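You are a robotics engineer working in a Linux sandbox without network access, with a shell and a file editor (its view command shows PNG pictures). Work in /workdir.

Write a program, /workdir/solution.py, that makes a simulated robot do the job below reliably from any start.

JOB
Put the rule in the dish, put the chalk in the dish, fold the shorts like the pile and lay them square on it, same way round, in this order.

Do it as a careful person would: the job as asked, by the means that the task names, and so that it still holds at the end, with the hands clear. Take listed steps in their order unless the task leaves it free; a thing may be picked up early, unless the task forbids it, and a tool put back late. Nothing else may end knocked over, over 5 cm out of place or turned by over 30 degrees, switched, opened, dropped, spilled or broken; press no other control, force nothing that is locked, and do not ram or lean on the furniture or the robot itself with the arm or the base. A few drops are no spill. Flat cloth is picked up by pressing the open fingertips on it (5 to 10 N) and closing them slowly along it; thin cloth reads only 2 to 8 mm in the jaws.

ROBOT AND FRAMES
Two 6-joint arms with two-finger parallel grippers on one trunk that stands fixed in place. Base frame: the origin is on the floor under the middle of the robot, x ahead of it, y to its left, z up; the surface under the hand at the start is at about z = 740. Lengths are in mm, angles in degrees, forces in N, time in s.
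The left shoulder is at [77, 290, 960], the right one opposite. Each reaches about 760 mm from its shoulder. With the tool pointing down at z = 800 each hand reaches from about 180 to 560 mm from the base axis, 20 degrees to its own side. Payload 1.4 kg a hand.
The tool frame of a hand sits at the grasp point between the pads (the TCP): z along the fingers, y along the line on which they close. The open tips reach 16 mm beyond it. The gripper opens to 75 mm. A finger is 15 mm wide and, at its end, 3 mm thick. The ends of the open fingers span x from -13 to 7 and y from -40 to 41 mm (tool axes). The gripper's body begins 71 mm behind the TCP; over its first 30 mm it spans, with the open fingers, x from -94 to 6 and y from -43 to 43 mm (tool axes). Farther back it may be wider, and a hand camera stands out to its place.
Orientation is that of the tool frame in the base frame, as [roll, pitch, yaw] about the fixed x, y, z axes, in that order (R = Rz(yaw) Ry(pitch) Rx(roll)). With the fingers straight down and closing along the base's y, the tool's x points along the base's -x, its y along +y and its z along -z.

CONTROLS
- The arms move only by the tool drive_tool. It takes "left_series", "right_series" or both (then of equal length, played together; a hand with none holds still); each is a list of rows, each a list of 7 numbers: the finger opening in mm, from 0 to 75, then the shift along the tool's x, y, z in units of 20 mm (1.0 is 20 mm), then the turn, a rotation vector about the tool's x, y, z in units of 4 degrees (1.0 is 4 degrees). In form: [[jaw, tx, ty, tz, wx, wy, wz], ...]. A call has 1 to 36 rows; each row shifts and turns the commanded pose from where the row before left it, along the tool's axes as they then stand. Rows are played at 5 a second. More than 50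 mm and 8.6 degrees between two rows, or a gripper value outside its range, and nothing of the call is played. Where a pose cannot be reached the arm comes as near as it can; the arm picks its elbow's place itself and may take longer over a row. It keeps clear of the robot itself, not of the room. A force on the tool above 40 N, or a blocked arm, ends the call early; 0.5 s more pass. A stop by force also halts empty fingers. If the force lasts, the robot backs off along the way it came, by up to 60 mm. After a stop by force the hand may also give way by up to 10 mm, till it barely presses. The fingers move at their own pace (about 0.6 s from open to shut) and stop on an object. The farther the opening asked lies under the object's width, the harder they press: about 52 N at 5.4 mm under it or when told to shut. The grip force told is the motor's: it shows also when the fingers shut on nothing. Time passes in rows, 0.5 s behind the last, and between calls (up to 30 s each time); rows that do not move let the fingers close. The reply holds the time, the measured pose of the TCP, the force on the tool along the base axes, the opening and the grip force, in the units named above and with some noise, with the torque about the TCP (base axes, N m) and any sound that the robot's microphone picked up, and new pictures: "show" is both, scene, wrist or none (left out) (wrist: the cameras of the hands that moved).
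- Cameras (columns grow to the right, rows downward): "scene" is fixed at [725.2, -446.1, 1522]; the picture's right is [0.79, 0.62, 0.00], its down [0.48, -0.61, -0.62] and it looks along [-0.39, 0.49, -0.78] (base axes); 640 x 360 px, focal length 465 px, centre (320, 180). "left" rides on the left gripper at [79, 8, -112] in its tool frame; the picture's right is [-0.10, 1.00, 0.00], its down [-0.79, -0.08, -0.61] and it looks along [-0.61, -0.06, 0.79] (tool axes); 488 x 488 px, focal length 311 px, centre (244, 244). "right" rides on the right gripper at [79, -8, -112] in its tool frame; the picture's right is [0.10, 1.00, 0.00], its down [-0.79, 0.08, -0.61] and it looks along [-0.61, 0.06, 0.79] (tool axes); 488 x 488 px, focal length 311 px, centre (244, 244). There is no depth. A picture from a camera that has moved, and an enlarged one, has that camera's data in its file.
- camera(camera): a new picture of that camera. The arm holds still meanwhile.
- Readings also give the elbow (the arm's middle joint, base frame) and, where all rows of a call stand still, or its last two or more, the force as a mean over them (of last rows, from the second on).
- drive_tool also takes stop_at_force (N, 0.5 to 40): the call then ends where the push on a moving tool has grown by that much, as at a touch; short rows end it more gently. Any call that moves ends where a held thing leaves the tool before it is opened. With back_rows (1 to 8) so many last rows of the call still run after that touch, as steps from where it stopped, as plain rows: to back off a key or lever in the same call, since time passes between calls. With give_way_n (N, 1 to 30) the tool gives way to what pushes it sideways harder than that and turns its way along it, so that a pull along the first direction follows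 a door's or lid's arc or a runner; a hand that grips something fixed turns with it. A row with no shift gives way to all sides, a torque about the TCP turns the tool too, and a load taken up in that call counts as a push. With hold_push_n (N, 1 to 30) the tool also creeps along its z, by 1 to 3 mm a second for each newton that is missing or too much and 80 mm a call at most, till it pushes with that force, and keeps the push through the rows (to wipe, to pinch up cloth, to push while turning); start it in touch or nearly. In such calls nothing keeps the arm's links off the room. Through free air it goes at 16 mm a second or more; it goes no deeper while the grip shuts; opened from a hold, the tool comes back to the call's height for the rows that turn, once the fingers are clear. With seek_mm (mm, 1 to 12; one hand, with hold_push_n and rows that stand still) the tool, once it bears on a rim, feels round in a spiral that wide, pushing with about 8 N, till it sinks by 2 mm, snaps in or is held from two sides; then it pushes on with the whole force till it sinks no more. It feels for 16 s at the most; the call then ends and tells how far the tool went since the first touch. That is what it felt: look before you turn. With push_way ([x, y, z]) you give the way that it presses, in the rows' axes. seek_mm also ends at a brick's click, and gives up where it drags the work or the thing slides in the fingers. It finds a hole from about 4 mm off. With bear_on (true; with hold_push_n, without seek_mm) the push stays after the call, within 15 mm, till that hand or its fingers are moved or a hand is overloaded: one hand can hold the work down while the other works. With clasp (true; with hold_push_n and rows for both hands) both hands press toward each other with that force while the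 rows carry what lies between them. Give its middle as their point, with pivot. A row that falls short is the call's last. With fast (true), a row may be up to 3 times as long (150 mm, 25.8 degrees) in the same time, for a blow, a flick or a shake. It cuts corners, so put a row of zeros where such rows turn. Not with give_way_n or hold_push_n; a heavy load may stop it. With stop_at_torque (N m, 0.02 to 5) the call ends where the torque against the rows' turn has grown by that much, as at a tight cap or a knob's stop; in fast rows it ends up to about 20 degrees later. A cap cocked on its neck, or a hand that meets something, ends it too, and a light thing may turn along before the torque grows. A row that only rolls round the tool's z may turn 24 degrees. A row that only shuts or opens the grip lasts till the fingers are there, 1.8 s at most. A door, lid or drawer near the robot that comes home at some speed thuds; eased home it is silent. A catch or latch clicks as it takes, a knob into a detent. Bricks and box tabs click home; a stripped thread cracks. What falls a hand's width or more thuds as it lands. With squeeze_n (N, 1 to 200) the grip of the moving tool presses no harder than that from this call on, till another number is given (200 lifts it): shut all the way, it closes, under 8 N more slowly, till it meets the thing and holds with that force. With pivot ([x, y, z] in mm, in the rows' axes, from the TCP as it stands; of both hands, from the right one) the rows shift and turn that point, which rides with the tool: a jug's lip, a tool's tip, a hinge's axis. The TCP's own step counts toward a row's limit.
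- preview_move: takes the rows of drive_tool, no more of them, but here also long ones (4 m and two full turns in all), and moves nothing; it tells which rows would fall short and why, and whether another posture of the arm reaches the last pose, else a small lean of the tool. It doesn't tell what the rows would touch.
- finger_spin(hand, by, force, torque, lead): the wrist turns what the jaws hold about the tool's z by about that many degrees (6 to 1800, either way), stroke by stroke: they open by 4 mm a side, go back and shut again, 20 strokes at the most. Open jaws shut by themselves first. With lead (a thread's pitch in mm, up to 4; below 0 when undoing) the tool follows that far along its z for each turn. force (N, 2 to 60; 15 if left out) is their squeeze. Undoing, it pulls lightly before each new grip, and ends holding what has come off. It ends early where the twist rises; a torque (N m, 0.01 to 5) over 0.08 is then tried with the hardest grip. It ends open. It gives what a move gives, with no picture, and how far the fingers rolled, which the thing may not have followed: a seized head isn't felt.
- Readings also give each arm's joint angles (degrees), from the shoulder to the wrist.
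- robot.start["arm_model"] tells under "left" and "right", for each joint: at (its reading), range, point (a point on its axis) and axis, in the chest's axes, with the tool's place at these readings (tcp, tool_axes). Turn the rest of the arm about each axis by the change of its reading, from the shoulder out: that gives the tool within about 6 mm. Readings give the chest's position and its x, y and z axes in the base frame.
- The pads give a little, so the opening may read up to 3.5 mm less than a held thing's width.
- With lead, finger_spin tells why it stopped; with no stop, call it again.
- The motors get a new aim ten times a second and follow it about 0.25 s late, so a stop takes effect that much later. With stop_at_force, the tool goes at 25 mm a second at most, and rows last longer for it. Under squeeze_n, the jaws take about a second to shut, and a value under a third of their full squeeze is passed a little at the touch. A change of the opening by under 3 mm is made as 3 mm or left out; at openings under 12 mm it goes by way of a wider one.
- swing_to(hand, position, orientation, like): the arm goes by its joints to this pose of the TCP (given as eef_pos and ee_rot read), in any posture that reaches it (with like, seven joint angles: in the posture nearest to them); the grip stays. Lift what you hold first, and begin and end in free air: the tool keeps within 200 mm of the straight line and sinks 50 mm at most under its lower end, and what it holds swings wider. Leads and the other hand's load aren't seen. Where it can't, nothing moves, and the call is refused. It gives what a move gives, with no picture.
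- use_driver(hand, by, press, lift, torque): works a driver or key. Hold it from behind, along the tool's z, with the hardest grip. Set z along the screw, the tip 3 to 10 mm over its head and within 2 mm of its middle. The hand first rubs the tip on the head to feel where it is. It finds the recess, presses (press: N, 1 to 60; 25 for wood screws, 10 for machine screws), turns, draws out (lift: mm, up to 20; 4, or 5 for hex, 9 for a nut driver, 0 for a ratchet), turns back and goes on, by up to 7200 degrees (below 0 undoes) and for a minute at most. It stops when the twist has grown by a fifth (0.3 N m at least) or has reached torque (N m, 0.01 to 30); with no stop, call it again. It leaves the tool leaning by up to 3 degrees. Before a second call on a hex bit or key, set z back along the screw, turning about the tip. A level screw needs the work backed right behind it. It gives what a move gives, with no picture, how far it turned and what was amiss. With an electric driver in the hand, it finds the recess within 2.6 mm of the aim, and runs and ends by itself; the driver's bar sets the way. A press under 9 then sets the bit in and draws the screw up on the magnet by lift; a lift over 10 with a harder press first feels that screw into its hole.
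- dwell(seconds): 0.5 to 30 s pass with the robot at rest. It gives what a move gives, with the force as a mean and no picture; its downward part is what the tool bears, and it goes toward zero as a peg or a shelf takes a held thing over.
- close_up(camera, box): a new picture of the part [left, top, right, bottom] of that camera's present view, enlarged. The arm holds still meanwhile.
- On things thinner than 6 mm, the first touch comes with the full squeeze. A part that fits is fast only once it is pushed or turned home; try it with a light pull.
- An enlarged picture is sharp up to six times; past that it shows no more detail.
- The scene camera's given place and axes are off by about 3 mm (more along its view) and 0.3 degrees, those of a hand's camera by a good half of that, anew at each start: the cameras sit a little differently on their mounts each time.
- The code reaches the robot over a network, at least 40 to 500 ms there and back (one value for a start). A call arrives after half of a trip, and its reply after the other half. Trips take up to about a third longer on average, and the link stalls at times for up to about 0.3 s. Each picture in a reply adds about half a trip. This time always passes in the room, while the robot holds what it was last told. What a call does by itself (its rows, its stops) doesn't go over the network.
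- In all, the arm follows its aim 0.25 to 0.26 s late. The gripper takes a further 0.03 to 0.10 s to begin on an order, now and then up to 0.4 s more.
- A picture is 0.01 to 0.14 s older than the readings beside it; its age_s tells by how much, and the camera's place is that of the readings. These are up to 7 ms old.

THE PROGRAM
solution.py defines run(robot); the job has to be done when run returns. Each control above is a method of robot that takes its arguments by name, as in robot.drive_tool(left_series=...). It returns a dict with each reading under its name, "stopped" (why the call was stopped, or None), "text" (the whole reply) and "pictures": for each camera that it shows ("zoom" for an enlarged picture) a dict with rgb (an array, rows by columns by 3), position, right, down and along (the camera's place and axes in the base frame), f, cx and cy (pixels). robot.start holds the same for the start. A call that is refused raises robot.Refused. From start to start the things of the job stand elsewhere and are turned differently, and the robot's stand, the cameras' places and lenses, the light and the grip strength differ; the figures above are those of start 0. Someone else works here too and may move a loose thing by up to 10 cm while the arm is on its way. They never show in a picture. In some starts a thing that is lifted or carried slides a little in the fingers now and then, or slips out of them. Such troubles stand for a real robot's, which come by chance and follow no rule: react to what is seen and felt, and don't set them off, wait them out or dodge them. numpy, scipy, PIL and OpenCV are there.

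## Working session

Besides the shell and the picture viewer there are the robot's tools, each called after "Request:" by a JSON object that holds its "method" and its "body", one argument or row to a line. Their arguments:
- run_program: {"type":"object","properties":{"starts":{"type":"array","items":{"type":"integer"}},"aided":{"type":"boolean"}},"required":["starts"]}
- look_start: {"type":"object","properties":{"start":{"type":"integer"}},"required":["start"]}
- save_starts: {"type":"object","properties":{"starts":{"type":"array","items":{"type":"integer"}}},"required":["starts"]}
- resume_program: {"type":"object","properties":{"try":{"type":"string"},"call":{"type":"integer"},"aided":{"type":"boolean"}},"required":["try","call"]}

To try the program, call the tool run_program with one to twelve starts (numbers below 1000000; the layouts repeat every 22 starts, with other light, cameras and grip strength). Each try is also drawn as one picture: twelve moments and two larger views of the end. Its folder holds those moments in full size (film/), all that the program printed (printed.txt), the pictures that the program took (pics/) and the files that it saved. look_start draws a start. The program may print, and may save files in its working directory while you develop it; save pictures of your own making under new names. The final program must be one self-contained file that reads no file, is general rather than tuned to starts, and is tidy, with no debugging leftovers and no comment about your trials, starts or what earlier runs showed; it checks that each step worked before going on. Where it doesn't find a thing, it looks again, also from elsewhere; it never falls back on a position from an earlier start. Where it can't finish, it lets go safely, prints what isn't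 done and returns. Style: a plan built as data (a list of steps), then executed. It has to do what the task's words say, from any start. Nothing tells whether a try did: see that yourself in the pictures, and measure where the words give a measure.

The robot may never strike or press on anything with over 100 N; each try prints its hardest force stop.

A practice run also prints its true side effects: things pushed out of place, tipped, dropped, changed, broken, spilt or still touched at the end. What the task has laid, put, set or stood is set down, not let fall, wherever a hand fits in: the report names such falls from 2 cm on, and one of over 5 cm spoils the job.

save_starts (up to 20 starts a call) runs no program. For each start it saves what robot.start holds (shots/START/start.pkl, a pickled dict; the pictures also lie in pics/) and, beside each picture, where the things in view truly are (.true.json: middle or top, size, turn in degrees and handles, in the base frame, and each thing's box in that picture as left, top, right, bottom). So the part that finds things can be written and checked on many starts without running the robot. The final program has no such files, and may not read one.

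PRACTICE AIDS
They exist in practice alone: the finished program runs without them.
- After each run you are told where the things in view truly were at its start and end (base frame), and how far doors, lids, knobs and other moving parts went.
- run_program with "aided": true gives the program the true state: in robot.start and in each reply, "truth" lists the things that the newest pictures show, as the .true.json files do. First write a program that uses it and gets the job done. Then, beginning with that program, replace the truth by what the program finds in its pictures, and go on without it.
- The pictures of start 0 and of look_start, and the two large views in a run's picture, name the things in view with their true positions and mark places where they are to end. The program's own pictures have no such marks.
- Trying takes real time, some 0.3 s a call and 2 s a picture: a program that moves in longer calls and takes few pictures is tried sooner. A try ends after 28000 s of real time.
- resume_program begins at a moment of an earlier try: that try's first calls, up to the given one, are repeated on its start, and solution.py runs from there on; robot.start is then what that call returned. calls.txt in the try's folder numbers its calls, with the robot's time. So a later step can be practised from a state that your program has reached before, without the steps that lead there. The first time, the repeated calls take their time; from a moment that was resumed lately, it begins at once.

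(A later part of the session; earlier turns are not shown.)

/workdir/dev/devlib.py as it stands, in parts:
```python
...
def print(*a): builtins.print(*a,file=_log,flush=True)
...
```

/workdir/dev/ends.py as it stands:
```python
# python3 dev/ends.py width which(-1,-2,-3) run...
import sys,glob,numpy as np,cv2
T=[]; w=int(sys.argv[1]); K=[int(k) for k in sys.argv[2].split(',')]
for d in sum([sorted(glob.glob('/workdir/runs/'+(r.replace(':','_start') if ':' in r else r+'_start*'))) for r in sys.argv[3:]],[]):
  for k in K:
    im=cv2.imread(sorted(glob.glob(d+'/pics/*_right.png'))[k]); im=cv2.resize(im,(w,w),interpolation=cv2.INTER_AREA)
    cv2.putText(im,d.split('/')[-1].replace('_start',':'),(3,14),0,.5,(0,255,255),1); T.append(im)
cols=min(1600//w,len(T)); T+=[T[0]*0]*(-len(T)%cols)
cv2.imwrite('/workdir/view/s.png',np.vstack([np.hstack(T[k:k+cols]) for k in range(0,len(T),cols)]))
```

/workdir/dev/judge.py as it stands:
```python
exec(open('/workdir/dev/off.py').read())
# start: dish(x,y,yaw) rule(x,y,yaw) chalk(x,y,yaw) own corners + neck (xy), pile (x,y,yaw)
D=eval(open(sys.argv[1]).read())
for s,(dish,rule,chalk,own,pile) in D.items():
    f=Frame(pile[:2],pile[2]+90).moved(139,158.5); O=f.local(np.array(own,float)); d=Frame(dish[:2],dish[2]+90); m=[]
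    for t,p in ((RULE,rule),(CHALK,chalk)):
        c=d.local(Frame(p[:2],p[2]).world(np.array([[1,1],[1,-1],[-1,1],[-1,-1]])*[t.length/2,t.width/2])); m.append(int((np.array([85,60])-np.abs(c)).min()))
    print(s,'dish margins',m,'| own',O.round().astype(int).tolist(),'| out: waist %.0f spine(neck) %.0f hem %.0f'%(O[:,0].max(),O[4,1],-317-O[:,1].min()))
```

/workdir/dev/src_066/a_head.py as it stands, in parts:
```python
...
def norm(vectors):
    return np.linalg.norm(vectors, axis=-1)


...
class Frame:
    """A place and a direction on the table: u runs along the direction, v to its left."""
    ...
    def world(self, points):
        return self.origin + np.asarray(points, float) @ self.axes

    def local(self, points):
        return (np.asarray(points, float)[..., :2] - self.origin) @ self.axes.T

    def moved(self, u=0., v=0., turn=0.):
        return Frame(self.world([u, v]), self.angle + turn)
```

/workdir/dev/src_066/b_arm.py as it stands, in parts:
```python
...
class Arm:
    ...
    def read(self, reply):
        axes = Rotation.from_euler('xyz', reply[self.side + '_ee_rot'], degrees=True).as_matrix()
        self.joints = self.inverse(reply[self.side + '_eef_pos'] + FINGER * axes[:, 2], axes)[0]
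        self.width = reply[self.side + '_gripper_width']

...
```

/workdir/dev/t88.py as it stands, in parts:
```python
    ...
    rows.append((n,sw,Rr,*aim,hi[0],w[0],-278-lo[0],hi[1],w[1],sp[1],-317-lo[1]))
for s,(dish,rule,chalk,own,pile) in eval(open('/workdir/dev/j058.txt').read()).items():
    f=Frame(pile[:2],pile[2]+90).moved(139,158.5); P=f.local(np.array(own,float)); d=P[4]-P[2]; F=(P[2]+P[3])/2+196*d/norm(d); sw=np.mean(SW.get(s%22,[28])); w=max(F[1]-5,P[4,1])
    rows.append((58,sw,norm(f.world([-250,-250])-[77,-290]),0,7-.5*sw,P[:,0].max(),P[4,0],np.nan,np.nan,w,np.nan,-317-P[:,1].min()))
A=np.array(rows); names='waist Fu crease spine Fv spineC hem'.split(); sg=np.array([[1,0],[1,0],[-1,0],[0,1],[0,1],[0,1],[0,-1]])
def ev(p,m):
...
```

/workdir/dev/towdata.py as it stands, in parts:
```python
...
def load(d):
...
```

Request:
{"method": "run_program", "body": {
  "starts": [386,387,388,389,390,391,392,393,394,395,396,397]
}}

```text
start 386: the program ran to its end; ended at 477 s after 258 calls; force stops 0; side effects: none; picture: runs/066_start386/film.png
truly, at the start (base frame, mm): rule middle [494.0, 162.0, 751.0], turned -37.0 degrees; crew dish top [257.0, 96.0, 744.0], turned -90.0 degrees; chalk middle [501.0, 14.0, 751.0], turned 19.0 degrees; work shorts middle [418.0, -310.0, 743.0], its own corners (two of the hem, then the upper outer ends) [[209.0, 27.0, 746.0], [153.0, -605.0, 746.0], [641.0, -528.0, 747.0], [675.0, -137.0, 751.0]], the middle of its top edge [659.0, -331.0, 742.0], 100% lying open; dish middle [257.0, 96.0, 754.0], turned -90.0 degrees
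truly, at the end (base frame, mm): rule middle [271.0, 75.0, 755.0], turned 1.0 degrees; crew dish top [257.0, 96.0, 744.0], turned -90.0 degrees; chalk middle [274.0, 120.0, 755.0], turned 0.0 degrees; work shorts middle [418.0, -814.0, 782.0], its own corners (two of the hem, then the upper outer ends) [[438.0, -975.0, 770.0], [435.0, -1006.0, 763.0], [542.0, -915.0, 774.0], [532.0, -913.0, 794.0]], the middle of its top edge [601.0, -735.0, 790.0], 31% lying open; dish middle [257.0, 96.0, 754.0], turned -90.0 degrees; folded shorts middle [426.0, -818.0, 764.0], turned -108.0 degrees; folded shorts middle [417.0, -802.0, 748.0], turned -110.0 degrees
The job is done.

start 387: the program ran to its end; ended at 418 s after 227 calls; force stops 0; side effects: none; picture: runs/066_start387/film.png
truly, at the start (base frame, mm): rule middle [511.0, 176.0, 751.0], turned -79.0 degrees; crew dish top [379.0, 224.0, 744.0], turned -97.0 degrees; chalk middle [648.0, 224.0, 751.0], turned 158.0 degrees; work shorts middle [518.0, -210.0, 743.0], its own corners (two of the hem, then the upper outer ends) [[309.0, 127.0, 746.0], [253.0, -505.0, 746.0], [741.0, -429.0, 747.0], [775.0, -37.0, 751.0]], the middle of its top edge [759.0, -231.0, 742.0], 100% lying open; dish middle [379.0, 224.0, 754.0], turned -97.0 degrees
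truly, at the end (base frame, mm): rule middle [373.0, 201.0, 755.0], turned -7.0 degrees; crew dish top [379.0, 224.0, 744.0], turned -97.0 degrees; chalk middle [385.0, 248.0, 755.0], turned 172.0 degrees; work shorts middle [457.0, -706.0, 782.0], its own corners (two of the hem, then the upper outer ends) [[540.0, -832.0, 773.0], [545.0, -886.0, 770.0], [614.0, -759.0, 775.0], [595.0, -752.0, 792.0]], the middle of its top edge [594.0, -564.0, 782.0], 31% lying open; dish middle [379.0, 224.0, 754.0], turned -97.0 degrees; folded shorts middle [472.0, -729.0, 764.0], turned -91.0 degrees; folded shorts middle [452.0, -730.0, 748.0], turned -93.0 degrees
The job is done.

start 388: the program ran to its end; ended at 402 s after 255 calls; force stops 0; side effects: none; picture: runs/066_start388/film.png
truly, at the start (base frame, mm): rule middle [547.0, 47.0, 751.0], turned -101.0 degrees; crew dish top [254.0, 108.0, 744.0], turned -85.0 degrees; chalk middle [479.0, 40.0, 751.0], turned -127.0 degrees; work shorts middle [418.0, -310.0, 743.0], its own corners (two of the hem, then the upper outer ends) [[209.0, 27.0, 746.0], [153.0, -605.0, 746.0], [641.0, -528.0, 747.0], [675.0, -137.0, 751.0]], the middle of its top edge [659.0, -331.0, 742.0], 100% lying open; dish middle [254.0, 108.0, 754.0], turned -85.0 degrees
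truly, at the end (base frame, mm): rule middle [268.0, 88.0, 755.0], turned -174.0 degrees; crew dish top [254.0, 108.0, 744.0], turned -85.0 degrees; chalk middle [263.0, 133.0, 755.0], turned -174.0 degrees; work shorts middle [434.0, -812.0, 782.0], its own corners (two of the hem, then the upper outer ends) [[487.0, -977.0, 774.0], [503.0, -984.0, 786.0], [586.0, -870.0, 773.0], [573.0, -896.0, 785.0]], the middle of its top edge [596.0, -701.0, 790.0], 31% lying open; dish middle [254.0, 108.0, 754.0], turned -85.0 degrees; folded shorts middle [449.0, -824.0, 764.0], turned -95.0 degrees; folded shorts middle [429.0, -818.0, 748.0], turned -98.0 degrees
The job is done.

start 389: the program ran to its end; ended at 431 s after 228 calls; force stops 0; side effects: none; picture: runs/066_start389/film.png
truly, at the start (base frame, mm): rule middle [545.0, 255.0, 751.0], turned 124.0 degrees; crew dish top [301.0, 183.0, 744.0], turned -90.0 degrees; chalk middle [520.0, 63.0, 751.0], turned -24.0 degrees; work shorts middle [468.0, -260.0, 743.0], its own corners (two of the hem, then the upper outer ends) [[259.0, 77.0, 746.0], [203.0, -555.0, 746.0], [691.0, -479.0, 747.0], [725.0, -87.0, 751.0]], the middle of its top edge [709.0, -281.0, 742.0], 100% lying open; dish middle [301.0, 183.0, 754.0], turned -90.0 degrees
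truly, at the end (base frame, mm): rule middle [298.0, 162.0, 755.0], turned 179.0 degrees; crew dish top [301.0, 183.0, 744.0], turned -90.0 degrees; chalk middle [305.0, 208.0, 755.0], turned -1.0 degrees; work shorts middle [403.0, -771.0, 782.0], its own corners (two of the hem, then the upper outer ends) [[451.0, -895.0, 773.0], [499.0, -930.0, 772.0], [569.0, -819.0, 774.0], [558.0, -819.0, 797.0]], the middle of its top edge [552.0, -629.0, 791.0], 31% lying open; dish middle [301.0, 183.0, 754.0], turned -90.0 degrees; folded shorts middle [429.0, -797.0, 764.0], turned -89.0 degrees; folded shorts middle [410.0, -799.0, 748.0], turned -92.0 degrees
The job is done.

start 390: the program ran to its end; ended at 403 s after 227 calls; force stops 0; side effects: none; picture: runs/066_start390/film.png
truly, at the start (base frame, mm): rule middle [488.0, 181.0, 751.0], turned 59.0 degrees; crew dish top [339.0, 175.0, 744.0], turned -100.0 degrees; chalk middle [604.0, 141.0, 751.0], turned 16.0 degrees; work shorts middle [468.0, -260.0, 743.0], its own corners (two of the hem, then the upper outer ends) [[259.0, 77.0, 746.0], [203.0, -555.0, 746.0], [691.0, -479.0, 747.0], [725.0, -87.0, 751.0]], the middle of its top edge [709.0, -281.0, 742.0], 100% lying open; dish middle [339.0, 175.0, 754.0], turned -100.0 degrees
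truly, at the end (base frame, mm): rule middle [336.0, 153.0, 755.0], turned -9.0 degrees; crew dish top [340.0, 174.0, 744.0], turned -100.0 degrees; chalk middle [346.0, 198.0, 755.0], turned -9.0 degrees; work shorts middle [449.0, -759.0, 782.0], its own corners (two of the hem, then the upper outer ends) [[508.0, -918.0, 772.0], [515.0, -938.0, 768.0], [593.0, -831.0, 775.0], [586.0, -824.0, 796.0]], the middle of its top edge [608.0, -639.0, 785.0], 31% lying open; dish middle [340.0, 174.0, 754.0], turned -100.0 degrees; folded shorts middle [456.0, -772.0, 764.0], turned -96.0 degrees; folded shorts middle [438.0, -764.0, 748.0], turned -99.0 degrees
The job is done.

start 391: the program ran to its end; ended at 431 s after 228 calls; force stops 0; side effects: none; picture: runs/066_start391/film.png
truly, at the start (base frame, mm): rule middle [414.0, 109.0, 751.0], turned -93.0 degrees; crew dish top [276.0, 115.0, 744.0], turned -97.0 degrees; chalk middle [483.0, 79.0, 751.0], turned -121.0 degrees; work shorts middle [418.0, -310.0, 743.0], its own corners (two of the hem, then the upper outer ends) [[209.0, 27.0, 746.0], [153.0, -605.0, 746.0], [641.0, -529.0, 747.0], [675.0, -137.0, 751.0]], the middle of its top edge [659.0, -331.0, 742.0], 100% lying open; dish middle [276.0, 115.0, 754.0], turned -97.0 degrees
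truly, at the end (base frame, mm): rule middle [272.0, 93.0, 755.0], turned -7.0 degrees; crew dish top [276.0, 115.0, 744.0], turned -97.0 degrees; chalk middle [281.0, 138.0, 755.0], turned 174.0 degrees; work shorts middle [339.0, -775.0, 782.0], its own corners (two of the hem, then the upper outer ends) [[404.0, -923.0, 773.0], [413.0, -952.0, 772.0], [484.0, -841.0, 775.0], [479.0, -844.0, 795.0]], the middle of its top edge [497.0, -652.0, 788.0], 30% lying open; folded shorts middle [353.0, -804.0, 764.0], turned -93.0 degrees; folded shorts middle [333.0, -800.0, 748.0], turned -96.0 degrees; dish middle [276.0, 115.0, 754.0], turned -97.0 degrees
The job is done.

start 392: the program ran to its end; ended at 530 s after 266 calls; force stops 0; side effects: none; picture: runs/066_start392/film.png
truly, at the start (base frame, mm): rule middle [530.0, 338.0, 751.0], turned 17.0 degrees; crew dish top [345.0, 335.0, 744.0], turned -91.0 degrees; chalk middle [656.0, 228.0, 751.0], turned -162.0 degrees; work shorts middle [518.0, -110.0, 743.0], its own corners (two of the hem, then the upper outer ends) [[309.0, 227.0, 746.0], [253.0, -405.0, 746.0], [741.0, -328.0, 747.0], [775.0, 63.0, 751.0]], the middle of its top edge [759.0, -131.0, 742.0], 100% lying open; dish middle [345.0, 335.0, 754.0], turned -91.0 degrees
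truly, at the end (base frame, mm): rule middle [341.0, 316.0, 755.0], turned -1.0 degrees; crew dish top [345.0, 335.0, 744.0], turned -91.0 degrees; chalk middle [344.0, 360.0, 755.0], turned 179.0 degrees; work shorts middle [481.0, -579.0, 782.0], its own corners (two of the hem, then the upper outer ends) [[538.0, -709.0, 773.0], [544.0, -762.0, 768.0], [629.0, -662.0, 774.0], [605.0, -667.0, 784.0]], the middle of its top edge [654.0, -478.0, 791.0], 32% lying open; dish middle [345.0, 335.0, 754.0], turned -91.0 degrees; folded shorts middle [489.0, -597.0, 764.0], turned -97.0 degrees; folded shorts middle [472.0, -589.0, 748.0], turned -100.0 degrees
The job is done.

start 393: the program ran to its end; ended at 372 s after 237 calls; force stops 0; side effects: none; picture: runs/066_start393/film.png
truly, at the start (base frame, mm): rule middle [486.0, 111.0, 751.0], turned -120.0 degrees; crew dish top [245.0, 120.0, 744.0], turned -95.0 degrees; chalk middle [622.0, 16.0, 751.0], turned 125.0 degrees; work shorts middle [418.0, -310.0, 743.0], its own corners (two of the hem, then the upper outer ends) [[209.0, 27.0, 746.0], [153.0, -605.0, 746.0], [641.0, -529.0, 747.0], [675.0, -137.0, 751.0]], the middle of its top edge [659.0, -331.0, 742.0], 100% lying open; dish middle [245.0, 120.0, 754.0], turned -95.0 degrees
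truly, at the end (base frame, mm): rule middle [257.0, 99.0, 755.0], turned 176.0 degrees; crew dish top [245.0, 120.0, 744.0], turned -95.0 degrees; chalk middle [263.0, 147.0, 755.0], turned 175.0 degrees; work shorts middle [380.0, -782.0, 782.0], its own corners (two of the hem, then the upper outer ends) [[440.0, -943.0, 773.0], [467.0, -947.0, 780.0], [540.0, -826.0, 774.0], [530.0, -849.0, 784.0]], the middle of its top edge [531.0, -653.0, 791.0], 31% lying open; dish middle [245.0, 120.0, 754.0], turned -95.0 degrees; folded shorts middle [392.0, -803.0, 764.0], turned -88.0 degrees; folded shorts middle [373.0, -806.0, 748.0], turned -91.0 degrees
The job is done.

start 394: the program ran to its end; ended at 420 s after 243 calls; force stops 0; side effects: none; picture: runs/066_start394/film.png
truly, at the start (base frame, mm): rule middle [494.0, 129.0, 751.0], turned -135.0 degrees; crew dish top [318.0, 181.0, 744.0], turned -79.0 degrees; chalk middle [597.0, 140.0, 751.0], turned -81.0 degrees; work shorts middle [468.0, -260.0, 743.0], its own corners (two of the hem, then the upper outer ends) [[259.0, 77.0, 746.0], [203.0, -555.0, 746.0], [691.0, -479.0, 747.0], [725.0, -87.0, 751.0]], the middle of its top edge [709.0, -281.0, 742.0], 100% lying open; dish middle [318.0, 181.0, 754.0], turned -79.0 degrees
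truly, at the end (base frame, mm): rule middle [322.0, 159.0, 755.0], turned -168.0 degrees; crew dish top [318.0, 181.0, 744.0], turned -79.0 degrees; chalk middle [316.0, 208.0, 755.0], turned 10.0 degrees; work shorts middle [402.0, -775.0, 783.0], its own corners (two of the hem, then the upper outer ends) [[478.0, -914.0, 773.0], [482.0, -951.0, 770.0], [553.0, -826.0, 773.0], [541.0, -833.0, 795.0]], the middle of its top edge [544.0, -640.0, 788.0], 30% lying open; dish middle [318.0, 181.0, 754.0], turned -79.0 degrees; folded shorts middle [408.0, -799.0, 764.0], turned -88.0 degrees; folded shorts middle [389.0, -801.0, 748.0], turned -91.0 degrees
The job is done.

start 395: the program ran to its end; ended at 413 s after 222 calls; force stops 0; side effects: none; picture: runs/066_start395/film.png
truly, at the start (base frame, mm): rule middle [522.0, 95.0, 751.0], turned 63.0 degrees; crew dish top [313.0, 167.0, 744.0], turned -86.0 degrees; chalk middle [537.0, 212.0, 751.0], turned -61.0 degrees; work shorts middle [468.0, -260.0, 743.0], its own corners (two of the hem, then the upper outer ends) [[259.0, 77.0, 746.0], [203.0, -555.0, 746.0], [691.0, -479.0, 747.0], [725.0, -87.0, 751.0]], the middle of its top edge [709.0, -281.0, 742.0], 100% lying open; dish middle [313.0, 167.0, 754.0], turned -86.0 degrees
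truly, at the end (base frame, mm): rule middle [312.0, 146.0, 755.0], turned 4.0 degrees; crew dish top [313.0, 167.0, 744.0], turned -86.0 degrees; chalk middle [311.0, 194.0, 755.0], turned 3.0 degrees; work shorts middle [441.0, -763.0, 781.0], its own corners (two of the hem, then the upper outer ends) [[519.0, -895.0, 773.0], [525.0, -928.0, 774.0], [606.0, -807.0, 774.0], [591.0, -816.0, 796.0]], the middle of its top edge [588.0, -623.0, 791.0], 31% lying open; dish middle [313.0, 167.0, 754.0], turned -86.0 degrees; folded shorts middle [460.0, -787.0, 764.0], turned -85.0 degrees; folded shorts middle [442.0, -787.0, 748.0], turned -88.0 degrees
The job is done.

start 396: the program ran to its end; ended at 435 s after 244 calls; force stops 0; side effects: none; picture: runs/066_start396/film.png
truly, at the start (base frame, mm): rule middle [520.0, 260.0, 751.0], turned 97.0 degrees; crew dish top [311.0, 161.0, 744.0], turned -105.0 degrees; chalk middle [643.0, 185.0, 751.0], turned -4.0 degrees; work shorts middle [468.0, -260.0, 743.0], its own corners (two of the hem, then the upper outer ends) [[259.0, 77.0, 746.0], [203.0, -555.0, 746.0], [691.0, -479.0, 747.0], [725.0, -87.0, 751.0]], the middle of its top edge [709.0, -281.0, 742.0], 100% lying open; dish middle [311.0, 161.0, 754.0], turned -105.0 degrees
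truly, at the end (base frame, mm): rule middle [302.0, 141.0, 755.0], turned 164.0 degrees; crew dish top [311.0, 161.0, 744.0], turned -105.0 degrees; chalk middle [321.0, 185.0, 755.0], turned -15.0 degrees; work shorts middle [368.0, -761.0, 781.0], its own corners (two of the hem, then the upper outer ends) [[442.0, -904.0, 773.0], [459.0, -930.0, 772.0], [526.0, -808.0, 776.0], [521.0, -805.0, 797.0]], the middle of its top edge [511.0, -614.0, 785.0], 31% lying open; dish middle [311.0, 161.0, 754.0], turned -105.0 degrees; folded shorts middle [391.0, -780.0, 764.0], turned -86.0 degrees; folded shorts middle [372.0, -780.0, 748.0], turned -88.0 degrees
The job is done.

start 397: the program ran to its end; ended at 385 s after 226 calls; force stops 0; side effects: none; picture: runs/066_start397/film.png
truly, at the start (base frame, mm): rule middle [445.0, 168.0, 751.0], turned -75.0 degrees; crew dish top [302.0, 200.0, 744.0], turned -68.0 degrees; chalk middle [596.0, 211.0, 751.0], turned 155.0 degrees; work shorts middle [468.0, -260.0, 743.0], its own corners (two of the hem, then the upper outer ends) [[259.0, 77.0, 746.0], [203.0, -555.0, 746.0], [691.0, -479.0, 747.0], [725.0, -87.0, 751.0]], the middle of its top edge [709.0, -281.0, 742.0], 100% lying open; dish middle [302.0, 200.0, 754.0], turned -68.0 degrees
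truly, at the end (base frame, mm): rule middle [306.0, 179.0, 755.0], turned 22.0 degrees; crew dish top [302.0, 200.0, 744.0], turned -68.0 degrees; chalk middle [292.0, 225.0, 755.0], turned -158.0 degrees; work shorts middle [443.0, -730.0, 782.0], its own corners (two of the hem, then the upper outer ends) [[491.0, -892.0, 773.0], [513.0, -908.0, 784.0], [593.0, -800.0, 775.0], [585.0, -793.0, 794.0]], the middle of its top edge [601.0, -605.0, 782.0], 30% lying open; dish middle [302.0, 200.0, 754.0], turned -68.0 degrees; folded shorts middle [454.0, -746.0, 764.0], turned -94.0 degrees; folded shorts middle [433.0, -741.0, 748.0], turned -96.0 degrees
The job is done.
```

```bash
cd /workdir && cat > dev/j066.txt <<'E'
{386:((257,96,-90),(271,75,1),(274,120,0),[[438,-975],[435,-1006],[542,-915],[532,-913],[601,-735]],(426,-818,-108)),
387:((379,224,-97),(373,201,-7),(385,248,172),[[540,-832],[545,-886],[614,-759],[595,-752],[594,-564]],(472,-729,-91)),
388:((254,108,-85),(268,88,-174),(263,133,-174),[[487,-977],[503,-984],[586,-870],[573,-896],[596,-701]],(449,-824,-95)),
389:((301,183,-90),(298,162,179),(305,208,-1),[[451,-895],[499,-930],[569,-819],[558,-819],[552,-629]],(429,-797,-89)),
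390:((340,174,-100),(336,153,-9),(346,198,-9),[[508,-918],[515,-938],[593,-831],[586,-824],[608,-639]],(456,-772,-96)),
391:((276,115,-97),(272,93,-7),(281,138,174),[[404,-923],[413,-952],[484,-841],[479,-844],[497,-652]],(353,-804,-93)),
392:((345,335,-91),(341,316,-1),(344,360,179),[[538,-709],[544,-762],[629,-662],[605,-667],[654,-478]],(489,-597,-97)),
393:((245,120,-95),(257,99,176),(263,147,175),[[440,-943],[467,-947],[540,-826],[530,-849],[531,-653]],(392,-803,-88)),
394:((318,181,-79),(322,159,-168),(316,208,10),[[478,-914],[482,-951],[553,-826],[541,-833],[544,-640]],(408,-799,-88)),
395:((313,167,-86),(312,146,4),(311,194,3),[[519,-895],[525,-928],[606,-807],[591,-816],[588,-623]],(460,-787,-85)),
396:((311,161,-105),(302,141,164),(321,185,-15),[[442,-904],[459,-930],[526,-808],[521,-805],[511,-614]],(391,-780,-86)),
397:((302,200,-68),(306,179,22),(292,225,-158),[[491,-892],[513,-908],[593,-800],[585,-793],[601,-605]],(454,-746,-94))}
E
python3 dev/judge.py dev/j066.txt; python3 dev/ends.py 400 -1 066
```

```text
386 dish margins [8, 25] | own [[-79, -304], [-72, -335], [1, -215], [-9, -216], [2, -25]] | out: waist 2 spine(neck) -25 hem 18
387 dish margins [19, 23] | own [[-69, -260], [-63, -314], [4, -186], [-16, -179], [-20, 9]] | out: waist 4 spine(neck) 9 hem -3
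388 dish margins [10, 24] | own [[-88, -308], [-71, -313], [1, -192], [-9, -219], [-3, -23]] | out: waist 1 spine(neck) -23 hem -4
389 dish margins [19, 23] | own [[-119, -257], [-71, -293], [1, -183], [-10, -183], [-13, 7]] | out: waist 1 spine(neck) 7 hem -24
390 dish margins [22, 23] | own [[-72, -298], [-63, -317], [3, -203], [-4, -197], [-2, -10]] | out: waist 3 spine(neck) -10 hem 0
391 dish margins [21, 24] | own [[-82, -275], [-71, -303], [-6, -189], [-11, -192], [-3, 1]] | out: waist -3 spine(neck) 1 hem -14
392 dish margins [18, 24] | own [[-77, -264], [-64, -316], [8, -206], [-15, -214], [10, -20]] | out: waist 10 spine(neck) -20 hem -1
393 dish margins [8, 20] | own [[-96, -300], [-69, -305], [8, -187], [-3, -209], [5, -13]] | out: waist 8 spine(neck) -13 hem -12
394 dish margins [22, 21] | own [[-73, -276], [-70, -313], [5, -191], [-7, -197], [2, -4]] | out: waist 5 spine(neck) -4 hem -4
395 dish margins [20, 21] | own [[-90, -271], [-87, -305], [5, -191], [-11, -199], [3, -6]] | out: waist 5 spine(neck) -6 hem -12
396 dish margins [18, 23] | own [[-97, -286], [-82, -313], [-6, -196], [-11, -193], [-8, -1]] | out: waist -6 spine(neck) -1 hem -4
397 dish margins [18, 22] | own [[-92, -302], [-69, -316], [3, -203], [-5, -196], [-2, -8]] | out: waist 3 spine(neck) -8 hem -1
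```

View /workdir/view/s.png

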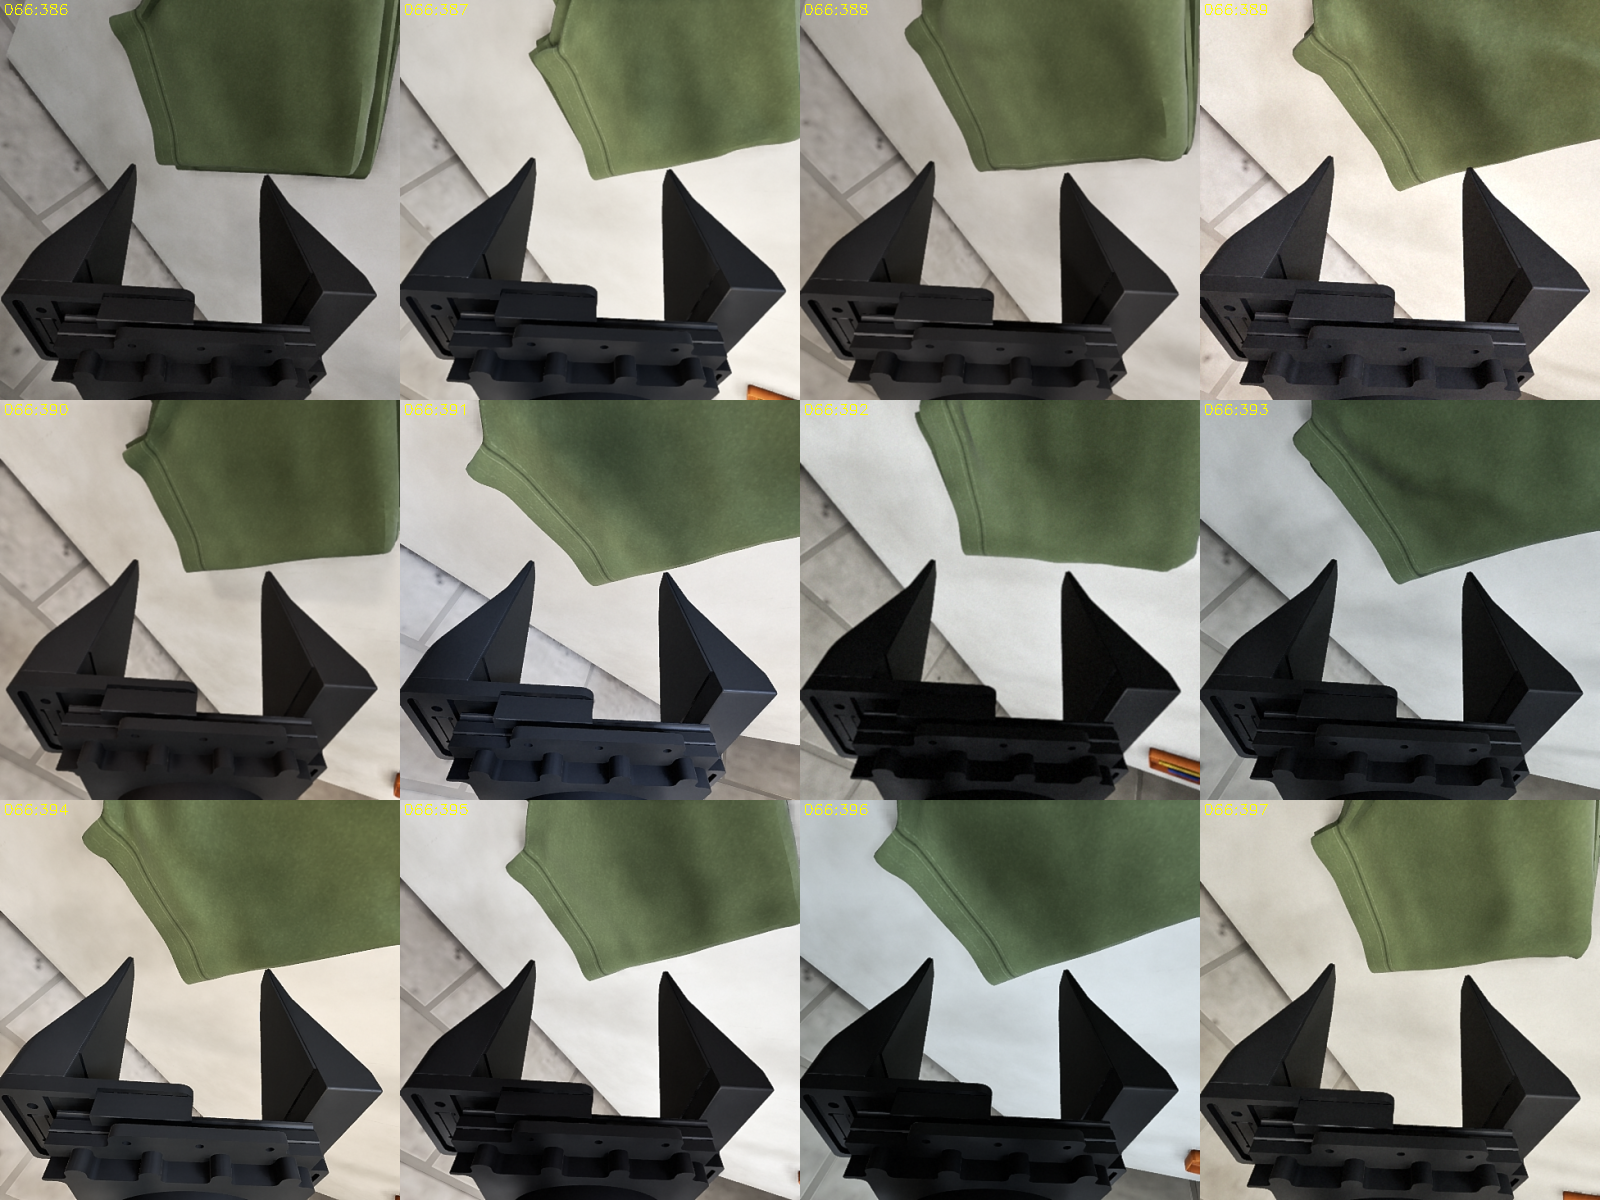

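```bash
cd /workdir && python3 - <<'E'
s=open('dev/t88.py').read()
old=s[s.index("for s,(dish"):s.index("A=np.array(rows)")]
new='''for n in (58,66):
  for s,(dish,rule,chalk,own,pile) in eval(open('/workdir/dev/j0%d.txt'%n).read()).items():
    f=Frame(pile[:2],pile[2]+90).moved(139,158.5); P=f.local(np.array(own,float)); d=P[4]-P[2]; F=(P[2]+P[3])/2+196*d/norm(d); sw=np.mean(SW.get(s%22,[28])); w=max(F[1]-5,P[4,1]); Rr=norm(f.world([-250,-250])-[77,-290])
    aim=np.array([0,7.]) if n==58 else np.array([np.interp(Rr,[635,690],p) for p in ((1,-3),(7,13))])
    rows.append((n,sw,Rr,aim[0],aim[1]-.5*sw,P[:,0].max(),P[4,0],np.nan,np.nan,w,np.nan,-317-P[:,1].min()))
'''
s=s.replace(old,new)+'''
m=A[:,0]>=57; B=A[m]; B=B[np.argsort(B[:,1])]
print('run sw R | best aim v (centres spine and hem), Fv, hem at aim 0')
for b in B: print('%d sw %2.0f R %d aim %4.0f %4.0f | best v %4.0f | Fv %4.0f hem %4.0f Fu %4.0f waist %3.0f'%(*b[:5],b[4]-(b[9]-b[11])/2,b[9],b[11],b[6],b[5]))
y=B[:,4]-(B[:,9]-B[:,11])/2; M=np.c_[np.ones(len(B)),B[:,1]-40,np.clip(B[:,2]-635,0,55)/55]; c=np.linalg.lstsq(M,y,rcond=None)[0]; r=(y-M@c).std(); print(c,r*np.sqrt(np.diag(np.linalg.inv(M.T@M))),r)
'''
open('dev/t90.py','w').write(s)
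E
python3 dev/t90.py
```

```text
new 48
   [  0.  -13.    0.   -0.5   0.    0. ] loss 0.225 fails 3 mean [  3.  -3.   1.  -5.  -7. -13.  -1.] sd [4.6 8.6 5.9 8.8 9.8 7.1 8. ]
   [  0.  -13.    0.   -0.5  -3.    6. ] loss 0.187 fails 3 mean [  2.  -5.   2.  -2.  -5. -10.  -4.] sd [4.4 8.3 6.2 9.2 9.1 7.5 8. ]
   [  0.  -13.    0.   -0.5  -6.   13. ] loss 0.203 fails 6 mean [ 0. -6.  4.  2. -3. -6. -6.] sd [ 4.5  8.1  6.6 10.2  9.   8.8  8.8]
   [ -0.1 -12.9  -0.1  -0.2  -4.2  10.2] loss 0.171 fails 3 mean [ 1. -5.  3. -0. -4. -8. -5.] sd [4.4 8.3 6.2 9.9 8.8 8.2 7.4]
   [-1.6 -9.1  0.  -0.4  0.   0. ] loss 0.192 fails 4 mean [ 1. -5.  2. -1. -4. -9. -5.] sd [4.6 8.5 6.  9.1 9.8 7.2 7.6]
all 84
   [  0.  -13.    0.   -0.5   0.    0. ] loss 0.293 fails 12 mean [  1.  -8.   2.  -0.  -4. -13.  -4.] sd [ 5.2 11.3  5.7  8.9 10.5  7.5  8.5]
   [  0.  -13.    0.   -0.5  -3.    6. ] loss 0.281 fails 13 mean [ -0.  -9.   2.   2.  -2. -11.  -6.] sd [ 5.  11.   5.8  8.6  9.8  8.1  8.1]
   [  0.  -13.    0.   -0.5  -6.   13. ] loss 0.311 fails 17 mean [ -1. -10.   3.   4.   0.  -9.  -8.] sd [ 5.  10.7  6.1  8.9  9.5  9.4  8.4]
   [  2.1 -14.9   0.1  -0.4  -4.3   8.2] loss 0.267 fails 9 mean [  2.  -7.   1.   0.  -3. -12.  -5.] sd [ 4.9 10.2  6.3  9.   9.9  7.8  8. ]
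   [  0.8 -12.2   0.1  -0.5   0.    0. ] loss 0.287 fails 11 mean [  1.  -7.   1.   1.  -3. -12.  -5.] sd [ 5.  10.5  6.   9.1 10.6  7.4  8.5]
56+ 60
   [  0.  -13.    0.   -0.5   0.    0. ] loss 0.241 fails 6 mean [  2.  -5.   1.  -3.  -6. -13.  -2.] sd [ 4.6  9.6  5.3  8.9 10.   7.3  8. ]
   [  0.  -13.    0.   -0.5  -3.    6. ] loss 0.211 fails 6 mean [  1.  -6.   2.  -1.  -4. -11.  -4.] sd [4.4 9.2 5.5 8.8 9.4 7.9 7.9]
   [  0.  -13.    0.   -0.5  -6.   13. ] loss 0.236 fails 9 mean [ 0. -7.  3.  2. -2. -8. -6.] sd [4.4 9.  5.9 9.6 9.3 9.3 8.5]
   [  0.4 -12.8   0.1  -0.3  -3.9   6.9] loss 0.203 fails 4 mean [  1.  -6.   2.  -0.  -4. -10.  -4.] sd [4.4 8.9 5.7 9.4 9.6 7.5 7.6]
   [ -1.  -10.1   0.1  -0.4   0.    0. ] loss 0.216 fails 6 mean [  1.  -6.   2.  -0.  -3. -10.  -5.] sd [ 4.7  9.1  5.5  9.1 10.2  7.1  7.9]
['waist', 'Fu', 'crease', 'spine', 'Fv', 'spineC', 'hem']
run sw R | best aim v (centres spine and hem), Fv, hem at aim 0
58 sw 25 R 665 aim    0   -5 | best v    7 | Fv  -16 hem    9 Fu   -1 waist  -1
62 sw 25 R 664 aim   -3    2 | best v    6 | Fv  -11 hem   -2 Fu   -2 waist  -0
62 sw 26 R 666 aim   -3    2 | best v    4 | Fv   -7 hem   -2 Fu    1 waist   1
57 sw 26 R 664 aim    0   -6 | best v   -2 | Fv  -15 hem   -8 Fu    3 waist   3
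58 sw 27 R 666 aim    0   -6 | best v   -1 | Fv  -19 hem   -9 Fu   13 waist  13
66 sw 28 R 644 aim    0   -6 | best v   -6 | Fv   -3 hem   -4 Fu    2 waist   5
58 sw 28 R 625 aim    0   -7 | best v   -8 | Fv   -3 hem   -4 Fu   -9 waist  -9
66 sw 28 R 625 aim    1   -7 | best v   -8 | Fv   -1 hem   -4 Fu   -8 waist  -6
66 sw 28 R 647 aim    0   -6 | best v  -22 | Fv    8 hem  -24 Fu  -13 waist   1
62 sw 28 R 666 aim   -3    0 | best v    2 | Fv   -7 hem   -4 Fu   -3 waist  -3
62 sw 28 R 705 aim   -6    6 | best v   -4 | Fv    2 hem  -17 Fu  -11 waist -10
57 sw 29 R 643 aim    0   -8 | best v  -11 | Fv    1 hem   -6 Fu   -7 waist   4
62 sw 30 R 705 aim   -6    5 | best v   -5 | Fv    5 hem  -13 Fu   -3 waist  -3
58 sw 30 R 641 aim    0   -8 | best v  -17 | Fv    2 hem  -15 Fu    5 waist   6
57 sw 30 R 642 aim    0   -8 | best v  -11 | Fv   -6 hem  -12 Fu   -1 waist  -0
66 sw 32 R 642 aim    0   -8 | best v  -11 | Fv   -7 hem  -12 Fu    5 waist   8
62 sw 33 R 641 aim   -0   -7 | best v  -10 | Fv   -3 hem   -9 Fu   -3 waist  -1
66 sw 33 R 620 aim    1  -10 | best v  -17 | Fv    1 hem  -14 Fu   -3 waist  -3
58 sw 34 R 705 aim    0  -10 | best v    5 | Fv  -29 hem   -0 Fu    0 waist   0
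62 sw 34 R 690 aim   -6    3 | best v   -2 | Fv    2 hem   -7 Fu   -7 waist  -0
58 sw 34 R 638 aim    0  -10 | best v  -11 | Fv   -2 hem   -3 Fu   -3 waist   2
62 sw 34 R 690 aim   -6    2 | best v    5 | Fv   -6 hem   -2 Fu   -7 waist  -7
57 sw 35 R 687 aim    0  -11 | best v    3 | Fv  -20 hem    7 Fu   12 waist  12
62 sw 36 R 687 aim   -5    1 | best v  -20 | Fv   18 hem  -23 Fu  -17 waist  -0
58 sw 36 R 690 aim    0  -11 | best v    7 | Fv  -24 hem   13 Fu   10 waist  10
57 sw 36 R 599 aim    0  -11 | best v   -8 | Fv   -0 hem    6 Fu  -11 waist   6
66 sw 37 R 660 aim   -1   -9 | best v  -13 | Fv   -4 hem  -12 Fu    3 waist   5
58 sw 37 R 687 aim    0  -11 | best v   -4 | Fv  -20 hem   -5 Fu   11 waist  11
62 sw 38 R 687 aim   -5    0 | best v  -26 | Fv   27 hem  -26 Fu  -28 waist  -2
57 sw 38 R 615 aim    0  -12 | best v  -18 | Fv   13 hem    1 Fu  -20 waist   5
58 sw 39 R 614 aim    0  -12 | best v  -14 | Fv    2 hem   -0 Fu  -13 waist  -3
62 sw 39 R 660 aim   -2   -6 | best v  -13 | Fv    1 hem  -14 Fu    1 waist   6
66 sw 39 R 599 aim    1  -13 | best v  -18 | Fv    9 hem   -3 Fu  -20 waist   4
57 sw 41 R 624 aim    0  -14 | best v  -13 | Fv   -6 hem   -4 Fu   -1 waist   4
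57 sw 42 R 705 aim    0  -14 | best v   -3 | Fv  -13 hem   10 Fu    1 waist   2
58 sw 45 R 624 aim    0  -16 | best v  -14 | Fv    1 hem    3 Fu  -16 waist   2
57 sw 47 R 598 aim    0  -16 | best v  -11 | Fv   -4 hem    8 Fu  -17 waist  -3
58 sw 47 R 598 aim    0  -17 | best v  -20 | Fv    1 hem   -6 Fu   -8 waist   8
66 sw 47 R 598 aim    1  -17 | best v  -13 | Fv   -8 hem   -1 Fu   -2 waist   3
66 sw 48 R 618 aim    1  -17 | best v  -12 | Fv   -9 hem    0 Fu   -2 waist   3
58 sw 49 R 578 aim    0  -17 | best v  -17 | Fv   -2 hem   -1 Fu  -18 waist  -4
66 sw 50 R 481 aim    1  -18 | best v   -9 | Fv  -19 hem   -1 Fu   10 waist  10
62 sw 51 R 665 aim   -3  -11 | best v  -14 | Fv   -1 hem   -7 Fu   -9 waist  -1
57 sw 51 R 482 aim    0  -19 | best v  -14 | Fv  -10 hem   -0 Fu   -5 waist   0
66 sw 53 R 665 aim   -1  -16 | best v  -10 | Fv  -15 hem   -4 Fu   -3 waist   1
57 sw 54 R 665 aim    0  -20 | best v  -19 | Fv   -1 hem    1 Fu   -8 waist   5
57 sw 67 R 618 aim    0  -27 | best v  -14 | Fv  -15 hem   10 Fu   -7 waist  -2
66 sw 67 R 619 aim    1  -27 | best v   -6 | Fv  -25 hem   18 Fu    2 waist   2
[-12.7  -0.2   8.9] [1.4 0.1 2.6] 6.805016135452293
```

```bash
cd /workdir && python3 - <<'E'
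s=open('dev/t90.py').read(); s=s[:s.index("def ev(")]
s+='''
def ev(m,near,far,warp,r0,r1):
    aim=np.array([np.interp(A[m,2],[r0,r1],p) for p in zip(near,far)]).T-np.outer(A[m,1],[0,warp]); return A[m,5:]+(aim-A[m,3:5])@sg.T
for c in [((1,7),(-3,13),.5,635,690),((0,-13),(-4,-3),0,640,680),((0,-13),(-4,-3),0,645,670),((0,-5),(-4,5),.2,640,680),((0,-5),(-4,4),.2,645,670),((0,-3),(-4,6),.25,640,675),((0,-1),(-4,8),.3,640,675)]:
    out=[]
    for m in (A[:,0]>=57,A[:,0]>=56):
        E=ev(m,*c); q=np.nan_to_num(N.cdf((15-E)/5)*N.cdf((25+E)/5),nan=1); mg=np.nanmin(np.minimum(15-E,25+E),1); out.append('loss %.3f fails %d worst %s'%(1-q.prod(1).mean(),(mg<0).sum(),np.sort(mg)[:6].round()))
    print(c,*out)
'''
open('dev/t91.py','w').write(s)
E
python3 dev/t91.py
```

```text
((1, 7), (-3, 13), 0.5, 635, 690) loss 0.189 fails 3 worst [-5. -3. -1.  1.  1.  2.] loss 0.211 fails 6 worst [-7. -5. -3. -1. -1. -1.]
((0, -13), (-4, -3), 0, 640, 680) loss 0.186 fails 2 worst [-9. -6.  0.  1.  2.  2.] loss 0.230 fails 6 worst [-9. -7. -6. -5. -4. -2.]
((0, -13), (-4, -3), 0, 645, 670) loss 0.185 fails 3 worst [-9. -6. -1.  0.  1.  2.] loss 0.227 fails 7 worst [-9. -7. -6. -6. -5. -2.]
((0, -5), (-4, 5), 0.2, 640, 680) loss 0.172 fails 3 worst [-9. -5. -0.  0.  2.  2.] loss 0.210 fails 6 worst [-9. -5. -3. -2. -1. -0.]
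((0, -5), (-4, 4), 0.2, 645, 670) loss 0.173 fails 3 worst [-8. -4. -1.  1.  2.  2.] loss 0.210 fails 6 worst [-8. -4. -3. -3. -1. -1.]
((0, -3), (-4, 6), 0.25, 640, 675) loss 0.173 fails 3 worst [-8. -4. -0.  1.  2.  2.] loss 0.208 fails 5 worst [-8. -4. -2. -2. -0.  0.]
((0, -1), (-4, 8), 0.3, 640, 675) loss 0.174 fails 3 worst [-8. -4. -0.  1.  2.  2.] loss 0.208 fails 6 worst [-8. -4. -2. -1. -1. -0.]
```

```bash
cd /workdir && cat > dev/t92.py <<'E'
import pickle,numpy as np
rows=pickle.load(open('/workdir/dev/t87.pkl','rb'))
for name,sel in (('57+',lambda n:n>=57),('54',lambda n:n==54),('55',lambda n:n==55),('56',lambda n:n==56)):
    R=[r for r in rows if sel(int(r['n'][:3]))]; K=[k for k in R[0] if k!='n']; X={k:np.array([r[k] for r in R]) for k in K}
    print(name,len(R),' '.join('%s %.1f/%.1f/%.2f'%(k,X[k].mean(),X[k].std(),np.corrcoef(X[k],X['err'])[0,1]) for k in ('err','rem','rem140','rem100','e170','e100','e0','h','sw','u0','z','len','slant','topv','underv')))
    if name=='57+':
        for r in sorted(R,key=lambda r:r['err']): print(r['n'],' '.join('%s %5.1f'%(k,r[k]) for k in ('err','rem','rem140','rem100','e170','e100','e0','e200','h','sw','u0','z','topv','underv')))
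E
python3 dev/t92.py
```

```text
57+ 24 err 2.4/2.1/1.00 rem 4.7/5.5/0.62 rem140 11.1/6.4/0.67 rem100 22.3/5.9/0.67 e170 2.0/1.1/0.43 e100 1.1/1.5/0.01 e0 1.2/2.0/0.05 h 25.8/23.2/-0.34 sw 37.5/10.2/0.49 u0 -29.4/14.8/0.42 z 67.7/3.4/-0.48 len -1.7/5.3/0.06 slant 0.4/1.1/0.14 topv -4.8/13.2/0.14 underv 23.7/15.6/-0.33
057_start205 err  -0.9 rem  -0.9 rem140   5.1 rem100  18.5 e170   0.8 e100  -1.6 e0  -0.7 e200   2.3 h  47.1 sw  35.1 u0 -30.5 z  69.4 topv  -3.6 underv  28.7
062_start362 err  -0.9 rem   0.3 rem140   5.1 rem100  15.7 e170   0.3 e100   0.0 e0  -0.9 e200   4.4 h  50.1 sw  34.5 u0 -51.1 z  67.5 topv   2.4 underv  38.6
062_start333 err  -0.2 rem   0.7 rem140   6.1 rem100  17.1 e170   0.2 e100   0.7 e0   1.6 e200   1.3 h  26.8 sw  28.1 u0 -40.9 z  67.3 topv -12.5 underv  28.2
062_start355 err   0.1 rem   1.3 rem140   4.5 rem100  14.3 e170   1.2 e100   1.3 e0   1.4 e200   0.8 h  26.8 sw  26.0 u0 -39.7 z  68.8 topv -13.1 underv  23.0
062_start357 err   0.2 rem  -2.0 rem140   1.7 rem100  11.5 e170   3.4 e100   2.9 e0   0.6 e200   3.6 h  65.3 sw  28.3 u0 -51.8 z  73.5 topv  -2.0 underv  38.2
062_start341 err   0.5 rem   1.3 rem140   4.8 rem100  16.7 e170   2.1 e100   2.7 e0   3.4 e200   2.1 h  25.0 sw  25.1 u0 -35.5 z  72.5 topv -10.9 underv  13.4
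062_start335 err   0.6 rem   2.7 rem140   7.0 rem100  16.5 e170   2.0 e100   3.2 e0   0.9 e200   3.6 h  65.3 sw  30.2 u0 -47.7 z  69.6 topv  -0.9 underv  32.1
062_start340 err   1.4 rem   1.1 rem140   7.4 rem100  19.1 e170   1.9 e100   1.8 e0   0.9 e200   4.6 h  50.1 sw  33.9 u0 -44.5 z  68.1 topv   7.6 underv  56.7
057_start218 err   1.7 rem   5.9 rem140  10.9 rem100  19.9 e170   1.6 e100   1.4 e0   2.7 e200   2.1 h   3.6 sw  29.2 u0 -35.6 z  69.5 topv -23.6 underv  17.3
057_start217 err   2.0 rem   5.3 rem140  11.4 rem100  20.8 e170   2.0 e100   2.3 e0   3.3 e200   3.3 h   2.6 sw  30.5 u0 -23.1 z  71.8 topv -19.8 underv   6.5
057_start209 err   2.0 rem  -0.4 rem140   6.2 rem100  19.9 e170   2.9 e100   1.3 e0   4.1 e200   2.7 h  25.0 sw  26.2 u0 -27.8 z  71.0 topv -19.1 underv  15.1
057_start216 err   2.1 rem  13.8 rem140  23.5 rem100  33.9 e170   1.1 e100   1.7 e0   1.8 e200   4.2 h   0.0 sw  51.2 u0  -2.6 z  62.7 topv  -8.5 underv  22.1
062_start332 err   2.2 rem  10.0 rem140  19.0 rem100  27.0 e170   0.3 e100   1.6 e0   2.6 e200   4.0 h   1.7 sw  32.8 u0 -39.7 z  69.4 topv  15.9 underv  16.3
062_start351 err   2.4 rem   9.1 rem140  13.9 rem100  27.0 e170   0.7 e100   0.2 e0   2.2 e200   6.0 h  20.3 sw  38.7 u0 -28.8 z  70.6 topv -16.9 underv  38.4
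057_start202 err   2.6 rem   0.6 rem140   9.5 rem100  23.1 e170   4.3 e100   1.1 e0   0.6 e200   3.7 h   0.0 sw  41.3 u0 -19.5 z  67.0 topv  -0.8 underv  16.7
057_start203 err   2.9 rem   1.9 rem140  10.0 rem100  22.7 e170   3.3 e100   2.4 e0   1.9 e200   8.0 h  65.3 sw  42.2 u0 -13.1 z  65.5 topv  -5.6 underv  43.1
062_start344 err   3.4 rem   3.6 rem140   9.5 rem100  22.5 e170   2.2 e100   0.2 e0  -0.3 e200   3.7 h  25.2 sw  50.9 u0 -10.5 z  64.2 topv  -7.8 underv  10.6
057_start210 err   3.4 rem   0.6 rem140   9.6 rem100  26.1 e170   3.2 e100  -3.2 e0  -5.4 e200   2.6 h   0.0 sw  67.3 u0   2.4 z  64.5 topv  -1.2 underv  20.0
062_start337 err   4.3 rem   3.9 rem140   9.5 rem100  20.2 e170   2.7 e100   1.3 e0   1.2 e200   3.2 h  47.1 sw  36.2 u0 -36.6 z  67.7 topv -16.7 underv  -4.8
057_start199 err   4.3 rem  16.3 rem140  23.9 rem100  34.8 e170   0.7 e100  -0.7 e0   1.4 e200   5.0 h   0.0 sw  47.0 u0 -22.1 z  63.2 topv  15.1 underv  31.5
057_start211 err   4.3 rem   8.7 rem140  18.7 rem100  29.7 e170   1.9 e100   1.1 e0   2.7 e200   4.4 h   0.0 sw  36.5 u0 -30.5 z  61.9 topv  13.8 underv  40.8
057_start212 err   5.1 rem   2.2 rem140   9.9 rem100  23.5 e170   3.9 e100  -0.2 e0  -1.1 e200   5.4 h  25.2 sw  54.3 u0  -7.2 z  69.0 topv   2.3 underv   7.4
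062_start359 err   6.6 rem   9.8 rem140  15.2 rem100  23.7 e170   2.7 e100   2.2 e0   0.1 e200   2.5 h  47.6 sw  37.7 u0 -42.4 z  60.0 topv -31.4 underv -10.4
057_start206 err   6.7 rem  18.1 rem140  24.2 rem100  31.4 e170   2.6 e100   2.6 e0   4.4 e200   6.2 h   0.0 sw  38.0 u0 -26.2 z  70.0 topv  22.2 underv  38.3
54 12 err 5.0/2.7/1.00 rem 1.7/1.7/-0.23 rem140 10.9/5.8/0.16 rem100 25.7/5.8/0.47 e170 5.0/1.8/0.78 e100 0.8/1.2/-0.48 e0 1.6/2.5/-0.45 h 4.0/7.4/-0.04 sw 39.9/12.9/0.73 u0 -22.3/15.7/0.64 z 67.9/2.5/0.04 len -1.0/4.5/-0.21 slant 0.1/0.8/-0.18 topv -6.2/13.6/0.08 underv 23.6/16.6/0.27
55 12 err 6.0/2.7/1.00 rem 1.3/2.7/-0.32 rem140 11.7/7.5/-0.29 rem100 31.3/6.8/-0.04 e170 5.7/2.1/0.82 e100 -0.5/1.1/-0.07 e0 0.9/2.3/-0.71 h 6.4/15.1/-0.19 sw 46.6/12.1/0.75 u0 -4.4/14.7/0.41 z 66.3/2.9/0.14 len -1.2/5.1/0.08 slant 0.7/0.9/-0.16 topv -7.9/16.7/-0.27 underv 24.1/19.3/0.04
56 12 err 4.1/2.7/1.00 rem 4.8/3.4/-0.24 rem140 12.6/5.6/-0.02 rem100 24.7/5.0/0.13 e170 3.3/2.3/0.71 e100 1.0/0.8/0.01 e0 1.0/2.4/-0.66 h 10.1/15.0/-0.30 sw 44.6/13.5/0.82 u0 -17.0/12.6/0.81 z 66.0/2.5/-0.62 len -3.3/7.1/-0.63 slant 0.1/0.5/-0.26 topv -6.4/10.8/-0.86 underv 15.2/13.3/-0.75
```

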